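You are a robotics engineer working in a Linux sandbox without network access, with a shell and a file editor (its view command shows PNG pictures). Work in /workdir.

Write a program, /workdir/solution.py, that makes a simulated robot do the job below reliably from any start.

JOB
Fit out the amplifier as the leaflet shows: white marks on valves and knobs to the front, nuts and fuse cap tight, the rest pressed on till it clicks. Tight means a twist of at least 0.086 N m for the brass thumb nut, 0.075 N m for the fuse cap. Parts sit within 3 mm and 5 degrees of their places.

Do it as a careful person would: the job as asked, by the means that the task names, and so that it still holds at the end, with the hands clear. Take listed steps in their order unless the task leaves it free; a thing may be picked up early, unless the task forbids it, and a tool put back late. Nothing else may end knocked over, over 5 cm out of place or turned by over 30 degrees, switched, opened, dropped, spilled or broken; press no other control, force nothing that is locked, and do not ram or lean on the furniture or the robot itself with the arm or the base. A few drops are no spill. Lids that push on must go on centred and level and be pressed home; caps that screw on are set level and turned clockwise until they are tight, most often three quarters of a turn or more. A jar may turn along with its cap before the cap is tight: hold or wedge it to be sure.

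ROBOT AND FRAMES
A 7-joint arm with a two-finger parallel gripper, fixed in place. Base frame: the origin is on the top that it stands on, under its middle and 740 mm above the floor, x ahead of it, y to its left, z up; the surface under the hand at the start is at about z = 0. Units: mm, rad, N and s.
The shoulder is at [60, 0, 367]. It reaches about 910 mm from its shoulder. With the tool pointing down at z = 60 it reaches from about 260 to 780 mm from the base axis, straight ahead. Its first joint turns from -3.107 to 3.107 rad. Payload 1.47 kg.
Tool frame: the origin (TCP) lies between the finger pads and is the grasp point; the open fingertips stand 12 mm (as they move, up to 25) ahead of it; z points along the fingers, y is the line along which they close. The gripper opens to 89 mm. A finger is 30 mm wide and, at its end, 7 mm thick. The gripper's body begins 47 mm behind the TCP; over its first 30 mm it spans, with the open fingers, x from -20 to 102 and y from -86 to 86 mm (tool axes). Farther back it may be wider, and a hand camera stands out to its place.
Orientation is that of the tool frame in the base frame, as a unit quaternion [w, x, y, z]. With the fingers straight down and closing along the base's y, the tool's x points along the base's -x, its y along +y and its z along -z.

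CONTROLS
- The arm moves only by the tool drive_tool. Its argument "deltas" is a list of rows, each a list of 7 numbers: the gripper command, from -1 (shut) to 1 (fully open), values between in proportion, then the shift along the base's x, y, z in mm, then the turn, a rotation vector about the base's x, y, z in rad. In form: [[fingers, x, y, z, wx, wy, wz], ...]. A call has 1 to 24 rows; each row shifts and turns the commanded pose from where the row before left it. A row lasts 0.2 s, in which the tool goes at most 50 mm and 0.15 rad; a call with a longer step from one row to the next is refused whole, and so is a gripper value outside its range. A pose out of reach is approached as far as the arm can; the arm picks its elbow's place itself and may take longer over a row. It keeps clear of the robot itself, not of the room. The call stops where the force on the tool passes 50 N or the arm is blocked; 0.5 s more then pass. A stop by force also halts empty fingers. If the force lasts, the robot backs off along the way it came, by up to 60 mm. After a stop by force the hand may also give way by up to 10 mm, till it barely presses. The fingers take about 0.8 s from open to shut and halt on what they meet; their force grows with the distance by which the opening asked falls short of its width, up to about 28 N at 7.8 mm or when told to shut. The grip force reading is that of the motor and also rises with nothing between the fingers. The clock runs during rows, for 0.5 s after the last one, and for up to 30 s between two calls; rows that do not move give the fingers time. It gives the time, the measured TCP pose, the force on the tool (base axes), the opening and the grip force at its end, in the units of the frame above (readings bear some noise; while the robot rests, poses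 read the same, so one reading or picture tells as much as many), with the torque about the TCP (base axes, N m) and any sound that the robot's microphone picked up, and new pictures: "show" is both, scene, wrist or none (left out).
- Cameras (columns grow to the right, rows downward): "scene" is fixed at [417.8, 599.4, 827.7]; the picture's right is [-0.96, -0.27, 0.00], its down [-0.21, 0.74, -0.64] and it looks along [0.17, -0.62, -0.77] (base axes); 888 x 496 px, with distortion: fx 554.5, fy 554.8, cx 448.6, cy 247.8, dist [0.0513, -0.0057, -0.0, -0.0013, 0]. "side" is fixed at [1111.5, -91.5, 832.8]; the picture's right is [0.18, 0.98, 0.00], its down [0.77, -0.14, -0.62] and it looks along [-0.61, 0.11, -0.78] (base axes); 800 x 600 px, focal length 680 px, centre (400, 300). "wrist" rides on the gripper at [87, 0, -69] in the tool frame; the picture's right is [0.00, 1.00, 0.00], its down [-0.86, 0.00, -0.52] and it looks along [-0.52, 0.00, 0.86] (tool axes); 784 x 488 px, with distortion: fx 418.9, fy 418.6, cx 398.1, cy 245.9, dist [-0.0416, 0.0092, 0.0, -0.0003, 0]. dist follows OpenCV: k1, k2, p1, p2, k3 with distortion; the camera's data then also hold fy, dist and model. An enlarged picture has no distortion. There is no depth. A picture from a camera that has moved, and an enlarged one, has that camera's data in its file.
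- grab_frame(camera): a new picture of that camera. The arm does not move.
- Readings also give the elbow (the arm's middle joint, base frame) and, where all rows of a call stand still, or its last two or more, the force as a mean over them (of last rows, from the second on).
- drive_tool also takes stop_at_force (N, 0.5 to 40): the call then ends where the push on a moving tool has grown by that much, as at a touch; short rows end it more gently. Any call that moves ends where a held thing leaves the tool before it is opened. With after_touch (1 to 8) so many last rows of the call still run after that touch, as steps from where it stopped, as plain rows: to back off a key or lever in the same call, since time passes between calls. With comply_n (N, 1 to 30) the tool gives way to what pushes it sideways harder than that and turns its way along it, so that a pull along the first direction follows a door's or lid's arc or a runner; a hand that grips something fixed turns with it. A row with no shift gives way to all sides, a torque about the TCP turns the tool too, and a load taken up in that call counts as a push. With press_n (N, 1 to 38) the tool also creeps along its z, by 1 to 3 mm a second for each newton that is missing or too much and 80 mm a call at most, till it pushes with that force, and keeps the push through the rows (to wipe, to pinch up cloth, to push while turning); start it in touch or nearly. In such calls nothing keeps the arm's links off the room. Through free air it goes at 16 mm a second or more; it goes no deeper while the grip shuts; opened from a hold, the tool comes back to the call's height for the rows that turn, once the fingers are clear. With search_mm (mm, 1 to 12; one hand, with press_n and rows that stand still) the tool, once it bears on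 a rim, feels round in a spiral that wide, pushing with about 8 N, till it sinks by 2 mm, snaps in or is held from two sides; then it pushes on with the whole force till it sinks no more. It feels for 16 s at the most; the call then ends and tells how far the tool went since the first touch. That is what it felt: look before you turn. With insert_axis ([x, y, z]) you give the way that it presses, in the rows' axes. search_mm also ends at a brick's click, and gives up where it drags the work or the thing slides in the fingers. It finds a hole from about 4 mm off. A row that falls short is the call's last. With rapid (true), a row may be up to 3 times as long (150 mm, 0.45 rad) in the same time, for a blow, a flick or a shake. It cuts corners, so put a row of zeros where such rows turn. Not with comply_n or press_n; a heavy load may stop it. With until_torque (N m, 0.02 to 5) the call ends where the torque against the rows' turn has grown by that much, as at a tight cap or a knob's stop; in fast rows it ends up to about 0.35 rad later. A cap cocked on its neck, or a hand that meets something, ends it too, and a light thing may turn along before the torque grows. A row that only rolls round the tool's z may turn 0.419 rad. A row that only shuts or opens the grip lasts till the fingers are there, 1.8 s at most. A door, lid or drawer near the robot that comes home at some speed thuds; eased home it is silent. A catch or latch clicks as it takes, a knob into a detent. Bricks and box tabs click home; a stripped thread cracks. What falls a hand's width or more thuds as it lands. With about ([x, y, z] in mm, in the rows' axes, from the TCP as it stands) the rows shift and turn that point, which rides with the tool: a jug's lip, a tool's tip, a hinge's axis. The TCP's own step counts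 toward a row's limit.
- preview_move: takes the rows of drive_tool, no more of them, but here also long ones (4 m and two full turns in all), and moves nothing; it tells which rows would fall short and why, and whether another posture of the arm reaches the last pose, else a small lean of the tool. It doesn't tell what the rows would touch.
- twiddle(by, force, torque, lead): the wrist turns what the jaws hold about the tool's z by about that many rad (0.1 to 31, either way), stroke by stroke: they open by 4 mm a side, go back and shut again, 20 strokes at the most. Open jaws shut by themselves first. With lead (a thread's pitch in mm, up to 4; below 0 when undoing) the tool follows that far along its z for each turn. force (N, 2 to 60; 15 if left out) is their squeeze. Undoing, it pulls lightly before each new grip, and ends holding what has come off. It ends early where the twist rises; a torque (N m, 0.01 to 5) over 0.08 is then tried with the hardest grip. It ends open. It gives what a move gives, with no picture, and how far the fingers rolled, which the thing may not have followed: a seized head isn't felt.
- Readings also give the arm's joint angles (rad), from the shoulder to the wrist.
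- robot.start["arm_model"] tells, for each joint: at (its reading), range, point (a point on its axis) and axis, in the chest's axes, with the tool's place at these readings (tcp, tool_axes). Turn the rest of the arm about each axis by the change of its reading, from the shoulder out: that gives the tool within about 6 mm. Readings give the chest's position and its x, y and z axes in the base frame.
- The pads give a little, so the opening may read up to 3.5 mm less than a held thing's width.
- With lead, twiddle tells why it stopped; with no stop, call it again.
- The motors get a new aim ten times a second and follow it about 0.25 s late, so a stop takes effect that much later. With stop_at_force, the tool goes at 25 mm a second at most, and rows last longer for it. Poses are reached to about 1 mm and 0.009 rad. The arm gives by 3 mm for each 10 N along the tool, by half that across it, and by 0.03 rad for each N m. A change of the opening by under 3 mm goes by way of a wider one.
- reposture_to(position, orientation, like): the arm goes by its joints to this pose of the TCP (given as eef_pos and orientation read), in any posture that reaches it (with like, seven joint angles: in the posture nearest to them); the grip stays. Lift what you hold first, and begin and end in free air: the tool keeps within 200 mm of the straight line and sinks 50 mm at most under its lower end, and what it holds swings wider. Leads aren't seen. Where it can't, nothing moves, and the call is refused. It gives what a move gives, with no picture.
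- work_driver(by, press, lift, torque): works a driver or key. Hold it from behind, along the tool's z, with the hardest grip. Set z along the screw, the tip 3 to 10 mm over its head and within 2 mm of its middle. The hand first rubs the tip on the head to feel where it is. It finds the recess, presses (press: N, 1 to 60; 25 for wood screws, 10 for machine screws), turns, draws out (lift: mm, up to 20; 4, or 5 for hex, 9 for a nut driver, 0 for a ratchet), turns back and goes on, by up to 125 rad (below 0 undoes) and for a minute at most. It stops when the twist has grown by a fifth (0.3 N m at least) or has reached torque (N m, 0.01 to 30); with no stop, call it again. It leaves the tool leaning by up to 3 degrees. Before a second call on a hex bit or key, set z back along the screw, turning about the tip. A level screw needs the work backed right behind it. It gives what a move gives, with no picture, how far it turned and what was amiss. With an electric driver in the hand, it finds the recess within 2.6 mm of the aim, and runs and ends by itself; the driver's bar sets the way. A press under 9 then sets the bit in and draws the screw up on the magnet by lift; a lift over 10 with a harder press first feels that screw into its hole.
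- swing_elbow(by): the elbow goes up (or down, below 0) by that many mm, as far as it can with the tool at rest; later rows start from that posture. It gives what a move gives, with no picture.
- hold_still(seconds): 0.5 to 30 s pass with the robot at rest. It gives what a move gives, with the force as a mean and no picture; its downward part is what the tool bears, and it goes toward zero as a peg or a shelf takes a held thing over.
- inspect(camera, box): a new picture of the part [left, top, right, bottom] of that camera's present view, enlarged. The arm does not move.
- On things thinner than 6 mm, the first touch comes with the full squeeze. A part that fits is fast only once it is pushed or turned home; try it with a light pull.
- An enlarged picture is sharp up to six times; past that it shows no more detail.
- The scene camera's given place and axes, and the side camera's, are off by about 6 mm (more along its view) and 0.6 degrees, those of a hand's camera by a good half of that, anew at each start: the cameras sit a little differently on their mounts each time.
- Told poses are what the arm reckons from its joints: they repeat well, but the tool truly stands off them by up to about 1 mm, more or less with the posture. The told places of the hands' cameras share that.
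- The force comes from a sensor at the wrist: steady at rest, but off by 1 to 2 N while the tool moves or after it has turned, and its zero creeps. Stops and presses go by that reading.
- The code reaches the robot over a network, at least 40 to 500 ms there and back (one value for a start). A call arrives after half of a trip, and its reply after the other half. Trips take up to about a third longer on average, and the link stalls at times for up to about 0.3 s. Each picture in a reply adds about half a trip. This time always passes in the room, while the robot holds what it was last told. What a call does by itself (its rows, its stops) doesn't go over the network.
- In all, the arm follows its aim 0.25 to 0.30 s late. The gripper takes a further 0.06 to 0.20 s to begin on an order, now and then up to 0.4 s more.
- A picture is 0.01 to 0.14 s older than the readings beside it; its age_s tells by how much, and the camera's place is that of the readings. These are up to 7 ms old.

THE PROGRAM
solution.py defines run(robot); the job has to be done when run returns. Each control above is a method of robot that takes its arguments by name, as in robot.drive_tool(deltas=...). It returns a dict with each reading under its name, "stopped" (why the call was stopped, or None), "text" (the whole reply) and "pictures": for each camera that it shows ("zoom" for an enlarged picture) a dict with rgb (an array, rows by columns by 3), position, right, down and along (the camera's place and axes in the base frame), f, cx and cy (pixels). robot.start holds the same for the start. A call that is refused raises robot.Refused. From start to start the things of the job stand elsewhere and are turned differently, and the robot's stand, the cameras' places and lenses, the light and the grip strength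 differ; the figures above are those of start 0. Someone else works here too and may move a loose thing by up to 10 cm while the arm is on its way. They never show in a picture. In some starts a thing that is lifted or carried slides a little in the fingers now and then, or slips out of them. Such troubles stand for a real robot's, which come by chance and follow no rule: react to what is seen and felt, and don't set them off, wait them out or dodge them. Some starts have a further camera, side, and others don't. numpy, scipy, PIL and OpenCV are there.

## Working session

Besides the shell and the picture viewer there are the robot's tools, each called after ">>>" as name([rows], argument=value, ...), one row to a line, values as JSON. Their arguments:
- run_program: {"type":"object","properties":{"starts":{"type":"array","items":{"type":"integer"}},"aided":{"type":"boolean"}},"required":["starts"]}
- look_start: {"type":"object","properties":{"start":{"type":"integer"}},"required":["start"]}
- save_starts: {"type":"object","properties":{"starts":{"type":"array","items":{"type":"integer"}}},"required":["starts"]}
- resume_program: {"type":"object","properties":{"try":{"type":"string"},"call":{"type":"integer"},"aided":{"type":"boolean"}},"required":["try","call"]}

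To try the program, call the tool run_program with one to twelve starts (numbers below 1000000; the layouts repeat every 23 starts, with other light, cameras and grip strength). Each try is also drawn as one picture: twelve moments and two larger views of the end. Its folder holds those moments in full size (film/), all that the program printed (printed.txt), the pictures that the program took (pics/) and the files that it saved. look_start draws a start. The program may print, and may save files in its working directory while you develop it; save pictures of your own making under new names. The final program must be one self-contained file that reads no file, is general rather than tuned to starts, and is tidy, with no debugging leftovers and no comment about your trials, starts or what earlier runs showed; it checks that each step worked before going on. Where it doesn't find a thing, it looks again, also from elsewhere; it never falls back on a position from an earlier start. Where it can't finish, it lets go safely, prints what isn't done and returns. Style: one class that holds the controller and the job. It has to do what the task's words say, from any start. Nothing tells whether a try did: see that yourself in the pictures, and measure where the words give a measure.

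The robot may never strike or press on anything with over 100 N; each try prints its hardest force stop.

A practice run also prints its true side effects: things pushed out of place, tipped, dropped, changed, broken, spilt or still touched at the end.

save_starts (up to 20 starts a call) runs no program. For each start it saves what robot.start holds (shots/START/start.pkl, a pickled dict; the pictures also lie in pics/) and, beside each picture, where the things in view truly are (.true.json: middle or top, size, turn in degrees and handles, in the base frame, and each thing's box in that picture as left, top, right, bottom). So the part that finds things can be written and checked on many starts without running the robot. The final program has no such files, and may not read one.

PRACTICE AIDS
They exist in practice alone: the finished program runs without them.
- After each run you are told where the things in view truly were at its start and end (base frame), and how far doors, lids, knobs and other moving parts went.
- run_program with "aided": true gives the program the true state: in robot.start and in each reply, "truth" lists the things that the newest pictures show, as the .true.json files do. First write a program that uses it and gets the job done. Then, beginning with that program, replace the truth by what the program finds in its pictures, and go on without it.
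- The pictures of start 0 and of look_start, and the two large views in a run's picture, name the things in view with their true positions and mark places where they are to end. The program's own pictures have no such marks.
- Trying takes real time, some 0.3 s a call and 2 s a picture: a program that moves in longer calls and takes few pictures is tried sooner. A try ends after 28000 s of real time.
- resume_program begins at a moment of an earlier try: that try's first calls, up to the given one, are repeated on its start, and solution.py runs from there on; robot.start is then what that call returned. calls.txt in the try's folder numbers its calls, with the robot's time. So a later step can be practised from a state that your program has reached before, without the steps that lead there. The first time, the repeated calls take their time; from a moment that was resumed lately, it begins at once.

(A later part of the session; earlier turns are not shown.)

```bash
cd /workdir && sed -n 800,1200p main.py
```

```text
    @staticmethod
    def gaps(points, obstacles):
        """How far each point is beside, and how far above, each obstacle."""
        x, y, length, width, radius, top, yaw = obstacles.T
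        dx, dy, cos, sin = points[:, :1] - x, points[:, 1:2] - y, np.cos(yaw), np.sin(yaw)
        beside = np.hypot(np.maximum(np.abs(dx * cos + dy * sin) - length, 0),
                          np.maximum(np.abs(dy * cos - dx * sin) - width, 0)) - radius
        return beside, points[:, 2:] - top

    def clearance(self, pose, opening, obstacles):
        """The room round the hand; heights are known better, so they count threefold."""
        beside, above = self.gaps(pose[0] + pose[1].apply(hand_points(round(opening))), obstacles)
        return np.maximum(beside, 3 * above).min()

    def hindrance(self, pose, opening, obstacles):
        """What speaks against working at this pose and rising from it."""
        raised = pose[0] + 100 * UP, pose[1]
        if not (reachable(*pose) and reachable(*raised)):
            return np.inf
        room = self.clearance(pose, opening, obstacles)
        return (1000 * (room < 3) + 4 * max(0, 12 - room) + 0.1 * max(0, 30 - room)
                + 0.3 * max(0, 25 - min(spare_reach(*pose), spare_reach(*raised))))

    @staticmethod
    def grasp_pose(kind, origin, yaw, lean, width):
        """The tool's pose with the part's axis between the pads."""
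        turn = downward(yaw, lean)
        across = np.clip(-20 * np.sin(lean), -9, 9)
        height = max(kind.tips, 2.5 + (16 - abs(across)) * abs(np.sin(lean)))
        return origin + height * UP - turn.apply([across, 0, fingertip(width)]), turn

    @staticmethod
    def in_hand(pose, origin, turn):
        """A part's offset and tilt in the frame of the tool at this pose."""
        return pose[1].inv().apply(origin - pose[0]), pose[1].inv() * turn

    @staticmethod
    def bringing(offset, tilt, origin, turn):
        """The tool's pose that brings a part, held like this, to origin and turn."""
        facing = turn * tilt.inv()
        return origin - facing.apply(offset), facing

    def best_seating(self, kind, offset, tilt, width, seat, obstacles):
        """The cost of the best way to set a part, held like this, on its seat, and its turn there."""
        options = []
        liked = self.stroke_range(kind, seat)[1] if kind.thread else self.front()
        for angle in np.arange(0, 6.28, 7 if kind.mark else np.pi if kind is COVER else np.pi / 18):
            turn = self.frame * spin(angle)
            pose = self.bringing(offset, tilt, seat, turn)
            cost = (100 if kind.thread else 1) * abs(wrap(heading(pose[1]) - liked))
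            options.append((cost + self.hindrance(pose, width + 8, obstacles), turn))
        return min(options, key=lambda option: option[0])

    def best_grasp(self, part, seat):
        """The way to take the part that suits both where it stands and its seat."""
        kind, obstacles = part.kind, self.obstacles(without=part)
        facing = part.turn.as_rotvec()[2] - np.pi / 2
        if kind is COVER:
            sides = [(facing + i * np.pi / 2, 54 if i % 2 else 70, 5 * (i % 2)) for i in range(4)]
        elif kind.mark:
            span = 0.9 if kind.cup else np.pi
            sides = [(facing + turn, kind.width, 8 * abs(turn))
                     for turn in np.arange(-span, span + 0.01, 0.15)]
        else:
            sides = [(self.front() + turn, kind.width, abs(turn))
                     for turn in np.radians(np.arange(-180, 180, 10))]
        ways = []
        for (yaw, width, cost), lean in product(sides, np.radians([0, 7, 14, 20, 28, 36, 45])):
            pose = self.grasp_pose(kind, part.origin, yaw, lean, width)
            opening = min(FULL_OPENING, max(width, 2 * kind.radius) + 12)
            cost += (300 if kind.thread else 60) * lean + self.hindrance(pose, opening, obstacles)
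            ways.append(Record(pose=pose, yaw=yaw, lean=lean, width=width, opening=opening, cost=cost))
        ways.sort(key=lambda way: way.cost)
        best, seatings = None, {}
        for way in ways:
            if way.cost > 1000 or best and way.cost > best.cost:
                break
            key = way.lean, way.yaw if kind.mark or kind is COVER else None
            if key not in seatings:
                hold = self.in_hand(way.pose, part.origin, part.turn)
                seatings[key] = self.best_seating(kind, *hold, way.width, seat, obstacles)[0]
            way.cost += seatings[key]
            if way.cost < (best.cost if best else 1000):
                best = way
        if not best:
            raise RuntimeError(f"there is no room to take the {kind.name}")
        return best

    # Taking

    def approach(self, part, seat):
        """Brings the open fingers over a loose part; returns the grasp, or None if it has gone."""
        for _ in range(6):
            way = self.best_grasp(part, seat)
            planned = part.turn
            self.opening = way.opening
            self.travel(way.pose[0] + (part.kind.height + 15 - part.kind.tips) * UP, way.pose[1])
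            if not self.sight(part):
                return None
            turned = (part.turn * planned.inv()).as_rotvec()[2]
            if not part.kind.mark or part.mark_seen and abs(turned) < 0.2:
                way.pose = self.grasp_pose(part.kind, part.origin, way.yaw + turned, way.lean, way.width)
                return way
            if not part.mark_seen:
                part.turn = spin(2.0) * part.turn
        raise RuntimeError(f"the mark on the {part.kind.name} was not found")

    def take(self, kind, seat):
        """Picks up the loose part of this kind that stands nearest to the seat."""
        parts = [part for part in self.loose if part.kind is kind]
        if not parts:
            raise RuntimeError(f"no {kind.name} was found")
        part = min(parts, key=lambda part: np.linalg.norm(part.origin - seat))
        way = self.approach(part, seat)
        if not way:
            raise RuntimeError(f"the {kind.name} is no longer where it was")
        self.move(np.r_[way.pose[0][:2], self.aim[0][2]], way.pose[1])
        if not self.move(*way.pose, 5, stop_at_force=4):
            raise RuntimeError(f"the fingers met something on the way down to the {kind.name}")
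        if not self.sight(part):
            raise RuntimeError(f"the {kind.name} is no longer where it was")
        self.align(*self.grasp_pose(kind, part.origin, heading(way.pose[1]), way.lean, way.width))
        self.grip(0)
        if abs(self.reading["opening"] - way.width + 1) > 3:
            raise RuntimeError(f"the fingers did not close on the {kind.name}")
        part.width = self.reading["opening"]
        part.offset, part.tilt = self.in_hand(self.pose(), part.origin, part.turn)
        part.offset[1] = 0
        self.loose = [other for other in self.loose if other is not part]
        self.cups += [(part.origin, kind.cup)] if kind.cup else []
        self.held = part
        self.rise(22, 5)
        self.measure_hold()

    def measure_hold(self):
        """Finds from a picture how the held part sits in the fingers; True if it has slid."""
        part, kind = self.held, self.held.kind
        point, facing = pose = self.pose()
        origin, turn, axes = point + facing.apply(part.offset), facing * part.tilt, facing.as_matrix().T
        view = self.look_at(kind, origin, turn, 14)
        digested, twist = digest(view, origin), 0.005 * (kind is COVER)
        shifts = facing.apply(list(product(range(-10, 11), [0], range(-6, 21))))
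        pads = point + facing.apply([0, 0, fingertip(part.width) - 8])
        starts = []
        for angle in np.arange(-0.4, 0.41, 0.08):
            swing = Rot.from_rotvec(angle * axes[1])
            start = pads + swing.apply(origin - pads), swing * turn
            scores = edge_match(kind, digested, *start, shifts)
            starts.append((scores.max(), start[0] + shifts[scores.argmax()], start[1]))
        far = max((fit_pose(kind, [view], *start[1:], [3, 0.4, 3, 0.004, 0.1, twist], axes)
                   for start in sorted(starts, key=lambda start: -start[0])[:3]), key=lambda fit: fit[2])
        near = fit_pose(kind, [view], origin, turn, [1, 0.4, 0.3, 0.004, 0.02, twist], axes)
        slid = far[2] > near[2] + 0.22 and np.linalg.norm(far[0] - origin) > 1.8
        origin, turn, share = far if slid else near
        if kind.mark:
            angle, plain = find_mark(kind, view, origin, turn)
            turn = turn * spin(angle * (plain > PLAIN_MARK))
        part.offset, part.tilt = self.in_hand(pose, origin, turn)
        return slid, near[2], far[2], np.linalg.norm(far[0] - near[0])

    # Fitting

    def foot(self):
        """Where the held part's origin is now."""
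        point, facing = self.pose()
        return point + facing.apply(self.held.offset)

    def hover(self, seat):
        """Carries the held part to just over its seat; returns the turn that it is to have."""
        part, obstacles = self.held, self.obstacles()
        cost, turn = self.best_seating(part.kind, part.offset, part.tilt, part.width, seat, obstacles)
        if cost > 1000:
            raise RuntimeError(f"there is no room to set the {part.kind.name} down")
        beside, above = self.gaps(seat + turn.apply(hull_points(part.kind)[:17]), obstacles)
        over = seat + (8 - above[beside < 1].min()) * UP
        self.travel(*self.bringing(part.offset, part.tilt, over, turn))
        self.measure_hold()
        self.move(*self.bringing(part.offset, part.tilt, over - 3 * UP, turn), 4)
        return turn

    def lower(self, seat, turn, force):
        """Lowers the held part onto its seat until it meets this force."""
        pose = self.bringing(self.held.offset, self.held.tilt, seat - (3 + 0.3 * force) * UP, turn)
        self.move(*pose, 1.5, stop_at_force=force)
        return self.foot()[2] - seat[2]

    def insert(self, seat, turn):
        """Brings the held part's foot into its seat."""
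        part, kind = self.held, self.held.kind
        mouth = kind.entry - kind.rest
        pose = self.bringing(part.offset, part.tilt, seat + (mouth + 3) * UP, turn)
        if self.aim[0][2] > pose[0][2] + 4:
            self.align(np.r_[pose[0][:2], self.aim[0][2]], pose[1], part.offset)
            if not self.move(*pose, 5, stop_at_force=4):
                raise RuntimeError(f"the {kind.name} met something over its seat")
        self.align(*pose, part.offset)
        if self.lower(seat, turn, 4) > mouth - 1.5:
            self.drive([STILL] * 2, press_n=8, search_mm=3, insert_axis=[0, 0, -1])
            self.aim = self.pose()
            if self.foot()[2] - seat[2] > mouth - 1.5:
                raise RuntimeError(f"the {kind.name} does not go into its seat")

    def press_home(self, seat, turn, heard):
        """Pushes the held part down until it clicks or, if it has no catch, rests on its seat."""
        kind = self.held.kind
        for force in (8, 16, 24, 30, None):
            gap = self.foot()[2] - seat[2]
            if gap < 1.5 if kind in (COVER, FUSE) else any("snap" in sound for sound in self.sounds[heard:]):
                return
            if not force:
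                raise RuntimeError(f"the {kind.name} does not go home")
            self.move(self.aim[0] - (gap + 3 + 0.3 * force) * UP, stride=1.5, stop_at_force=force)

    def release(self):
        """Lets go without pushing the part sideways."""
        part, self.held = self.held, None
        if np.linalg.norm(self.reading["force"][:2]) > 2.5:
            self.drive([STILL] * 2, comply_n=1)
            self.aim = self.pose()
        self.grip(min(FULL_OPENING, part.width + 8))

    def stroke_range(self, kind, seat):
        """The widest span of yaws through which the hand can turn a part on its seat."""
        obstacles, spans = self.obstacles(), [[]]
        for yaw in bearing(seat) + np.arange(-2.6, 2.61, 0.05):
            pose = self.grasp_pose(kind, seat, yaw, 0, kind.width)
            if self.clearance(pose, kind.width + 6, obstacles) > 4:
                spans[-1].append(yaw)
            else:
                spans.append([])
        span = max(spans, key=len)
        if len(span) < 8:
            raise RuntimeError(f"there is no room to turn the {kind.name}")
        return span[0], span[-1]

    def yaw(self):
        point, turn = self.pose()
        return bearing(point) + wrist_angle(point, turn)

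    def roll(self, angle, step=0.4, **options):
        """Turns the upright tool about its own axis; False if that was stopped."""
        count = int(np.ceil(abs(angle) / step + 1e-9))
        free = self.drive([[0, 0, 0, 0, 0, angle / count]] * count, **options)
        self.aim = self.pose()
        return free

    def tighten(self, thread, rest_twist):
        """Turns on in small steps, over a whole rib of the knurl; returns the highest twist."""
        twists = [0.0]
        while len(twists) < 24 and np.mean(twists[-2:]) < thread.aim:
            self.roll(-0.05)
            twists.append(self.reading["moment"][2] - rest_twist)
        return np.convolve(twists, [0.5, 0.5]).max()

    def screw_on(self, seat):
        """Turns the held part down its thread, stroke by stroke, until it is tight."""
        kind, thread, width = self.held.kind, self.held.kind.thread, self.held.width
        last, first = self.stroke_range(kind, seat)
        height, turned, snug, twists = self.foot()[2] - seat[2], 0.0, False, [0.0]
        if self.pose()[1].apply(UP)[2] < -0.998 and last + 0.1 < self.yaw() < first + 0.3:
            turned = self.yaw()
            self.roll(last - turned, 0.25, press_n=3, until_torque=0.05)
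            turned -= self.yaw()
        self.held = None
        while turned < 2 * np.pi * (height + 4) / thread.pitch:
            self.grip(width + 6)
            self.roll(first - self.yaw())
            left = height - turned * thread.pitch / (2 * np.pi)
            pose = self.grasp_pose(kind, seat + max(0, left) * UP, first, 0, kind.width)
            self.move(*pose)
            self.align(*pose)
            rest_twist = self.reading["moment"][2]
            self.grip(0 if snug else width - 3)
            if abs(self.reading["opening"] - width) > 2.5:
                raise RuntimeError(f"the {kind.name} is not on its thread")
            if snug:
                twists.append(self.tighten(thread, rest_twist))
                if twists[-1] >= thread.aim or min(twists[-2:]) > 1.2 * thread.tight:
                    self.grip(width + 7)
                    return
                snug = twists[-1] > 0.05
            else:
                press = {"press_n": 3} if turned < 2.5 else {}
                stopped = not self.roll(last - first, 0.4 if left > 1 else 0.25, until_torque=0.05, **press)
                snug = stopped and left < 2.5 or left < -0.5
            turned += first - self.yaw()
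        raise RuntimeError(f"the {kind.name} does not get tight")

    def check_seat(self, kind, seat, turn):
        """Looks whether the part sits at its place."""
        self.rise(kind.height + 12 - kind.tips, 8)
        view = self.look_at(kind, seat, turn)
        digests = [digest(view, seat)]
        shifts = np.outer(np.arange(-3, 16), UP)
        scores = edge_match(kind, digests[0], seat, turn, shifts)
        origin, turn, share = fit_pose(kind, [view], seat + shifts[scores.argmax()], turn,
                                       [0.3, 0.3, 2, 0, 0, 0])
        angle = find_mark(kind, view, origin, turn)[0] if kind.mark else 0.0
        return origin - seat, angle, share, scores.max()

    def fit(self, kind, seat):
        self.take(kind, seat)
        turn, heard = self.hover(seat), len(self.sounds)
        self.insert(seat, turn)
        if kind.thread:
            self.screw_on(seat)
        else:
            self.press_home(seat, turn, heard)
            self.release()
        self.fitted.append(Record(kind=kind, origin=seat, turn=self.frame))
        self.check_seat(kind, seat, turn)

    def run(self):
        self.read_mount()
        self.find_chassis()
        self.calibrate()
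        self.survey((1, -1))
        for kind in LEAFLET:
            for x, y in kind.seats:
                for _ in range(2):
                    try:
                        self.fit(kind, self.on_chassis([x, y, kind.rest]))
                        break
                    except RuntimeError as trouble:
                        print(trouble)
                        if self.held:
                            return
                        self.hold_on()
                        self.survey((self.side_of(self.aim[0]),))
        self.travel(self.on_chassis([0, -60, 220]), downward(self.front()))

    def hold_on(self):
        self.grip(max(self.opening, self.reading["opening"] + 10))
        self.rise(60, 10)


def run(robot):
    Fitter(robot).run()
```

```bash
cd /workdir && cat src/wrapper.py && cat rig.py && cat exp.py && cat lib.py && cat data.py && cat brief.sh && cat tw.py; ls runs; df -h . | tail -1
```

```text
import sys; sys.path.insert(0,'/workdir')
from rig import *
import traceback
def run(robot):
    out=sys.stdout; sys.stdout=open('log.txt','w',buffering=1)
    t0=time.time(); f=Rig(robot)
    try: f.run()
    except Exception: print(traceback.format_exc()[-900:])
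    print('real %.0f wall %.0f fitted %d'%(time.time()-t0,f.robot.wall,len(f.fitted))); sys.stdout=out; print(open('log.txt').read().splitlines()[-1])
from main import *
import pickle,time,os
np.set_printoptions(precision=2,suppress=True,linewidth=200)
NAMES={'transformer cover':COVER,'long fuse':FUSE,'brass thumb nut':NUT,'blue can capacitor':CAPACITOR,'small valve':SMALL_VALVE,'large valve':LARGE_VALVE,'valve guard':GUARD,'fuse cap':FUSE_CAP,'red lamp lens':LENS,'large volume knob':LARGE_KNOB,'small input knob':SMALL_KNOB}
SHORT=dict(zip([k.name for k in LEAFLET],'cov nut cap sv lv gu fu fc le lk sk'.split()))
def true_part(t):
    k=NAMES[t['name']]
    return Record(kind=k,origin=np.array([*t['centre'][:2],12.]),turn=spin(wrap(np.radians(t['yaw']))))
def things(r):
    T=r.get('truth') or []
    return T['things'] if isinstance(T,dict) else T
class Spy:
    def __init__(s,robot): s.robot=robot; s.start=robot.start; s.Refused=robot.Refused; s.n=0; s.last=robot.start; s.log=open('trace.txt','w'); s.where=''; s.wall=-999
    def __getattr__(s,name):
        def call(**kw):
            s.n+=1; r=s.last=getattr(s.robot,name)(**kw)
            if name not in('inspect','grab_frame'):
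                d=np.array(kw.get('deltas',[[0]*7])); o={k:v for k,v in kw.items() if k not in('deltas','show')}
                extra=[l for l in r['text'].split('\n') if l.startswith(('heard','stopped','out of','felt','the '))]
                print(s.n,s.where,'t',r['time'],'n',len(d),'g %.2f'%d[0,0],d[:,1:].sum(0),o,'p',r['eef_pos'],'F',r['force'],'M',r['moment'],'op',r['opening'],r['grasp_force'],'el',r.get('elbow'),name,'q7',r['joint angles'][6],extra,file=s.log,flush=True)
                e=r['elbow']; s.wall=max(s.wall,-(e[0]+e[1])*.7071)
                if r['stopped'] and 'changed by as much' not in r['text'] and 'torque' not in r['text']: print('      ##',r['text'].replace('\n',' | ')[-400:])
                for l in extra:
                    if l.startswith(('heard','out of','the ')) or l.startswith('stopped') and 'changed by as much' not in l and 'torque' not in l: print('      #',s.n,'t',r['time'],l[:200])
            return r
        return call
class Rig(Fitter):
    def __init__(s,robot):
        super().__init__(Spy(robot)); s.count_=0; s.kind='x'; s.stack=[]; s.seen=[]
        for name in 'find_chassis calibrate scan sight take measure_hold hover insert lower press_home release screw_on tighten check_seat approach align travel'.split(): s.wrap(name)
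    def wrap(s,name):
        fn=getattr(s,name)
        def call(*a,**k):
            s.stack.append(name); s.robot.where='/'.join(s.stack)
            try: r=fn(*a,**k)
            finally: s.stack.pop(); s.robot.where='/'.join(s.stack)
            h=getattr(s,'after_'+name,None)
            if h: h(r,*a)
            return r
        setattr(s,name,call)
    def t(s): return '[%d t%.0f]'%(s.robot.n,s.reading['time'])
    def fit(s,kind,seat):
        s.kind=SHORT[kind.name]; print(s.t(),'==',kind.name,s.loc(seat)); return super().fit(kind,seat)
    def survey(s,sides):
        super().survey(sides); print(s.t(),'survey',sides,' '.join('%s(%.0f,%.0f %.2f)'%(SHORT[p.kind.name],*s.loc(p.origin)[:2],p.score) for p in s.loose))
    def after_calibrate(s,r): print(s.t(),'cal',s.camera_error[:3],np.degrees(s.camera_error[3:]),s.origin,'%.2f'%np.degrees(s.front()))
    def adjust(s,S):
        r=super().adjust(S); print('  BA',len(S),'%.2f %.2f'%(r.mean(),r.max())); return r
    def after_approach(s,w,part,seat):
        if w: print('   grasp',s.loc(part.origin),'turn %.1f'%np.degrees((part.turn*s.frame.inv()).as_rotvec()[2]),'yaw %.0f lean %.0f cost %.0f'%(np.degrees(w.yaw),np.degrees(w.lean),w.cost))
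    def nearest(s,kind,c):
        T=[t for t in things(s.robot.last) if NAMES.get(t['name']) is kind]
        return min(T,key=lambda t:np.linalg.norm(np.array(t['centre'])-c)) if T else None
    def after_measure_hold(s,r):
        p=s.held; P,R=s.pose(); turn=R*p.tilt; c=s.foot()+turn.apply(UP)*p.kind.height/2; t=s.nearest(p.kind,c)
        print('   hold',p.offset,'tilt',np.degrees((p.tilt*Rot.from_rotvec([np.pi,0,0])).as_euler('zyx')),'op',s.reading['opening'],'fit',np.array(r),*(('true-est',R.inv().apply(t['centre']-c),'yaw %.1f'%np.degrees(wrap(np.radians(t['yaw'])-turn.as_euler('ZYX')[0]))) if t else ()))
    def hold_on(s):
        print('   TROUBLE at',s.loc(s.pose()[0]),s.robot.last['text'].replace('\n',' | ')[:60]); super().hold_on()
    def after_lower(s,r,*a): print('   lower %.1f'%r,'xy',(s.foot()-a[0])[:2],s.reading['force'])
    def after_press_home(s,r,seat,*a): print('   pressed',s.foot()-seat,s.reading['force'])
    def after_tighten(s,r,*a): print(s.t(),'  tighten %.3f'%r)
    def after_check_seat(s,r,kind,seat,turn):
        t=s.nearest(kind,seat+UP*kind.height/2); print(s.t(),'  seat',r,t and (t['centre'],t['yaw']))
    def look(s,points):
        v=super().look(points); r=s.robot.last; s.count_+=1
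        pic=dict(r['pictures']['zoom']); pic['rgb']=cv2.imencode('.png',pic['rgb'][:,:,::-1])[1]
        pic.update(p=s.reading['eef_pos'],q=s.reading['orientation'],opening=s.reading['opening'],joints=s.reading['joint angles'],truth=r.get('truth'),time=r.get('time'),error=s.camera_error,origin=s.origin,frame=s.frame,mount=s.mount,call=s.robot.n,
            held=s.held and (s.held.kind.name,s.held.offset,s.held.tilt))
        pickle.dump(pic,open(f'{s.count_:03d}_{s.kind}_{s.stack[-1] if s.stack else "x"}.pkl','wb'))
        for t in things(r):
            if t['name'] in NAMES:
                k=NAMES[t['name']]; c=np.array(t['centre'])
                known=[p.origin for p in s.loose+s.fitted if p.kind is k]+([s.foot()] if s.held and s.held.kind is k else [])
                if s.loose and known and min(np.linalg.norm((c-o)[:2]) for o in known)>5 and not(s.held and s.held.kind is k) and (t['name'],tuple(c)) not in s.seen:
                    s.seen.append((t['name'],tuple(c))); print('   !! ELSEWHERE',s.t(),s.stack,{q:t[q] for q in t if q not in('box','size')},s.loc(c))
        return v
    def loc(s,p): return s.frame.inv().apply(np.array(p)-s.origin)
def load(n):
    c=pickle.load(open(n,'rb'))
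    if c['rgb'].ndim<3: c['rgb']=cv2.imdecode(c['rgb'],1)[:,:,::-1].copy()
    return c
class Dropper(Rig):
    """practice only: lets go of the part on the way"""
    drop=None
    def drive(s,steps,**o):
        if s.drop is not None and s.held and 'travel' in s.stack and len(steps)>=4 and np.linalg.norm(np.sum(steps,0)[:2])>60:
            k=min(int(s.drop*len(steps)),len(steps),22); s.drop=None; w=min(1,2*(s.held.width+14)/FULL_OPENING-1)
            steps=list(steps)+[STILL]*2
            rows=[[-1. if i<k else w,*map(float,st)] for i,st in enumerate(steps[:k+2])]
            s.note(s.robot.drive_tool(deltas=rows,show='none')); print('   DROP',s.held.kind.name,'at',s.loc(s.foot())); s.aim=s.pose()
            s.note(s.robot.drive_tool(deltas=[[w,0,0,20,0,0,0]]*2,show='none')); s.aim=s.pose()
            s.opening=0; return super().drive([STILL])
        return super().drive(steps,**o)
from rig import *
def go(robot):
    f=Dropper(robot); rng=np.random.default_rng(int(abs(robot.start['pictures']['scene']['position'][0])*1000)%100000)
    f.read_mount(); f.find_chassis(); f.calibrate(); f.survey((1,-1))
    extra=[]
    for kind in LEAFLET:
        for x,y in kind.seats:
            seat=f.on_chassis([x,y,kind.rest]); f.kind=SHORT[kind.name]; print(f.t(),'==',kind.name)
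            try:
                f.take(kind,seat); f.drop=rng.uniform(.15,1.05); f.hover(seat); print('not dropped'); f.release()
            except RuntimeError as e:
                print(e)
                if 'slipped' not in str(e):
                    if f.held: f.release()
                    f.hold_on(); continue
            P=f.pose()[0]; f.opening=FULL_OPENING
            mid=np.r_[P[:2],f.origin[2]-25]; corners=mid+np.array(list(product((-110,110),(-110,110),[0])))
            T={}
            try:
                f.stack.append('wide')
                for pose in list(f.viewpoints(mid,330))[:3]:
                    f.travel(*pose); f.look(corners)
                    for t in things(f.robot.last):
                        c=np.array(t['centre'])
                        if NAMES.get(t['name']) is kind and all(np.linalg.norm((c-p.origin)[:2])>6 for p in f.loose+f.fitted if p.kind is kind): T[tuple(c)]=t
                f.stack.pop()
                if not T: print('   NOT SEEN'); continue
                t=list(T.values())[-1]; c=np.array(t['centre']); print('   LANDED',f.loc(c),'tilt',t.get('tilt'),'yaw',t['yaw'],len(T),'from drop %.0f'%np.linalg.norm((c-P)[:2]))
                f.fitted.append(Record(kind=kind,origin=c-UP*kind.height/2,turn=f.frame))
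                f.stack.append('near'); r=max(kind.height/2,kind.radius+kind.half[0])+16
                n=0
                for yaw in bearing(c)+np.array([0,2.1,-2.1,1.2,-1.2]):
                    pose=f.vantage(c,yaw,.15,200+kind.height*.6)
                    if reachable(*pose) and n<3:
                        n+=1; f.travel(*pose); f.look(c+r*level(np.arange(8)*np.pi/4))
                f.stack.pop()
            except RuntimeError as e: print(e); f.stack=[]; f.hold_on()
from data import *
def pose_of(c): return np.array(c['p']),Rot.from_quat(np.roll(c['q'],-1))
def open_pic(n):
    c=load(n); f=Fitter(R0); f.camera_error=c['error']; f.origin=c['origin']; f.frame=c['frame']; f.mount=c['mount']; return c,f,f.view_of(c)
def pics(run,pat): return sorted(glob.glob(f'runs/{run}/{pat}.pkl'))
def sheet(names,out='view/a.png',cols=3,w=520):
    ims=[]
    for n in names:
        im=load(n)['rgb'][:,:,::-1].copy(); im=cv2.resize(im,(w,int(w*im.shape[0]/im.shape[1])),interpolation=cv2.INTER_AREA); cv2.putText(im,n[5:-4],(4,16),0,.5,(0,255,255),1,cv2.LINE_AA); ims.append(im)
    mont(ims,out,cols)
from rig import *
from mont import mont
import glob,json
class R0: start=pickle.load(open('shots/0/start.pkl','rb')); Refused=Exception
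NOM=dict(cov=[(-200,90,3)],nut=[(-285,95,0),(-340,95,0)],cap=[(200,95,0),(275,95,0)],sv=[(-190,5,35),(190,5,-50)],lv=[(-262,5,-21),(262,5,30)],gu=[(-345,0,0),(345,0,0)],fu=[(-190,-100,0)],fc=[(-255,-100,0)],le=[(-320,-100,0)],lk=[(200,-100,40)],sk=[(275,-100,-25)])
KIND={v:k for k in LEAFLET for n,v in SHORT.items() if n==k.name}
def calibrated(run,pat='*_cal.pkl',fix=True):
    f=Fitter(R0); S=[]
    for n in sorted(glob.glob(f'runs/{run}/{pat}')):
        c=load(n); f.origin=np.array([500.4,-15.2,61.]); f.frame=spin(np.radians(135)); f.mount=c.get('mount'); S+=f.sight_sockets(f.view_of(c))
    def misses(v):
        return np.r_[np.array([on_plane(f.remount(w,v[:6]),p,v[8]+SOCKET_TOP)-v[6:9]-f.frame.apply([x,0,0]) for w,x,p in S])[:,:2].ravel(),v[:3]*.05,v[3:6]*30]
    r=least_squares(misses,np.r_[np.zeros(6),f.origin],x_scale="jac",loss="soft_l1",f_scale=.2); print("res",np.sort(abs(r.fun))[-4:]); f.camera_error=r.x[:6]; f.origin=r.x[6:]
    return f
def nominal(f,k,i):
    x,y,a=NOM[k][i]; return Record(kind=KIND[k],origin=f.on_chassis([x,y-7,-50]),turn=spin(np.radians(135+a)))
def overlay(v,shape,origin,turn,im=None,col=(0,0,255),r=20):
    im=v.rgb[:,:,::-1].copy() if im is None else im
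    for u in project(v,outline(shape,v.position,origin,turn)[0]): cv2.circle(im,(int(u[0]*16),int(u[1]*16)),r,col,-1,cv2.LINE_AA,4)
    return im
def crop(v,im,part,size=480,m=8):
    k=part.kind; rr=k.radius+k.half[0]+m; u=project(v,np.array([part.origin+rr*level(a)+z*UP for a in np.arange(8)*np.pi/4 for z in(0,k.height)]))
    c=(u.min(0)+u.max(0))/2; h=(u.max(0)-u.min(0)).max()/2; s=size/2/h
    return lambda P:(project(v,P)-c)*s+size/2, cv2.warpAffine(im,np.array([[s,0,size/2-s*c[0]],[0,s,size/2-s*c[1]]]),(size,size),flags=cv2.INTER_CUBIC)
def shown(v,part,shape=None,size=480):
    pr,im=crop(v,v.rgb[:,:,::-1].copy(),part,size)
    for u in pr(outline(shape or part.kind,v.position,part.origin,part.turn)[0]): cv2.circle(im,(int(u[0]*16),int(u[1]*16)),18,(0,255,255),-1,cv2.LINE_AA,4)
    return im
#!/bin/bash
# unusual lines of the logs
for f in "$@"; do echo "=== $f"; grep -v -E "^   (lower|grasp|pressed)|^   hold.*fit \[0\. |seat \(|  BA|snap|out of reach|cal \[|tighten 0\.(1[3-9]|[2-9])" $f/log.txt | awk '/ == /{h=$0; next} {if(h){print h; h=""} print}' | cut -c1-${W:-210}; done
import re,sys
for fn in sys.argv[1:]:
    print(fn); out=[]
    for l in open(fn):
        if 'screw_on' not in l: continue
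        M=eval(re.search(r' M (\[.*?\])',l).group(1)); op,gf=re.search(r' op (\S+) (\S+)',l).groups()
        if '/tighten' in l: out.append('%d%s'%(round(M[2]*100),{'17.2':'_','17.5':'','17.9':'"','18.2':'^'}.get(op,'('+op+')')))
        elif 'torque grew' in l: out.append('[stop %s %d]'%(re.search(r'row (\d+)',l).group(1),round(M[2]*100)))
        elif 'until_torque' in l: out.append('.')
        elif ' g -1.00' in l: out.append('G%s'%gf)
        if 'CRACK' in l.upper(): out.append('CRACK')
    print('  ',' '.join(out))
003_start18
004_start13
005_start0
006_start13
007_start0
008_start0
009_start0
010_start0
011_start0
012_start0
013_start0
014_start1
014_start2
014_start3
014_start5
014_start6
014_start8
015_start0
016_start0
016_start2
016_start4
016_start7
017_start0
018_start1
018_start18
018_start2
018_start22
018_start3
018_start4
018_start5
018_start6
019_start10
019_start11
019_start12
019_start14
019_start15
019_start16
019_start17
019_start7
019_start8
019_start9
020_start0
020_start10
020_start6
020_start9
/dev/vda        252G  4.6G   77G   6% /
```

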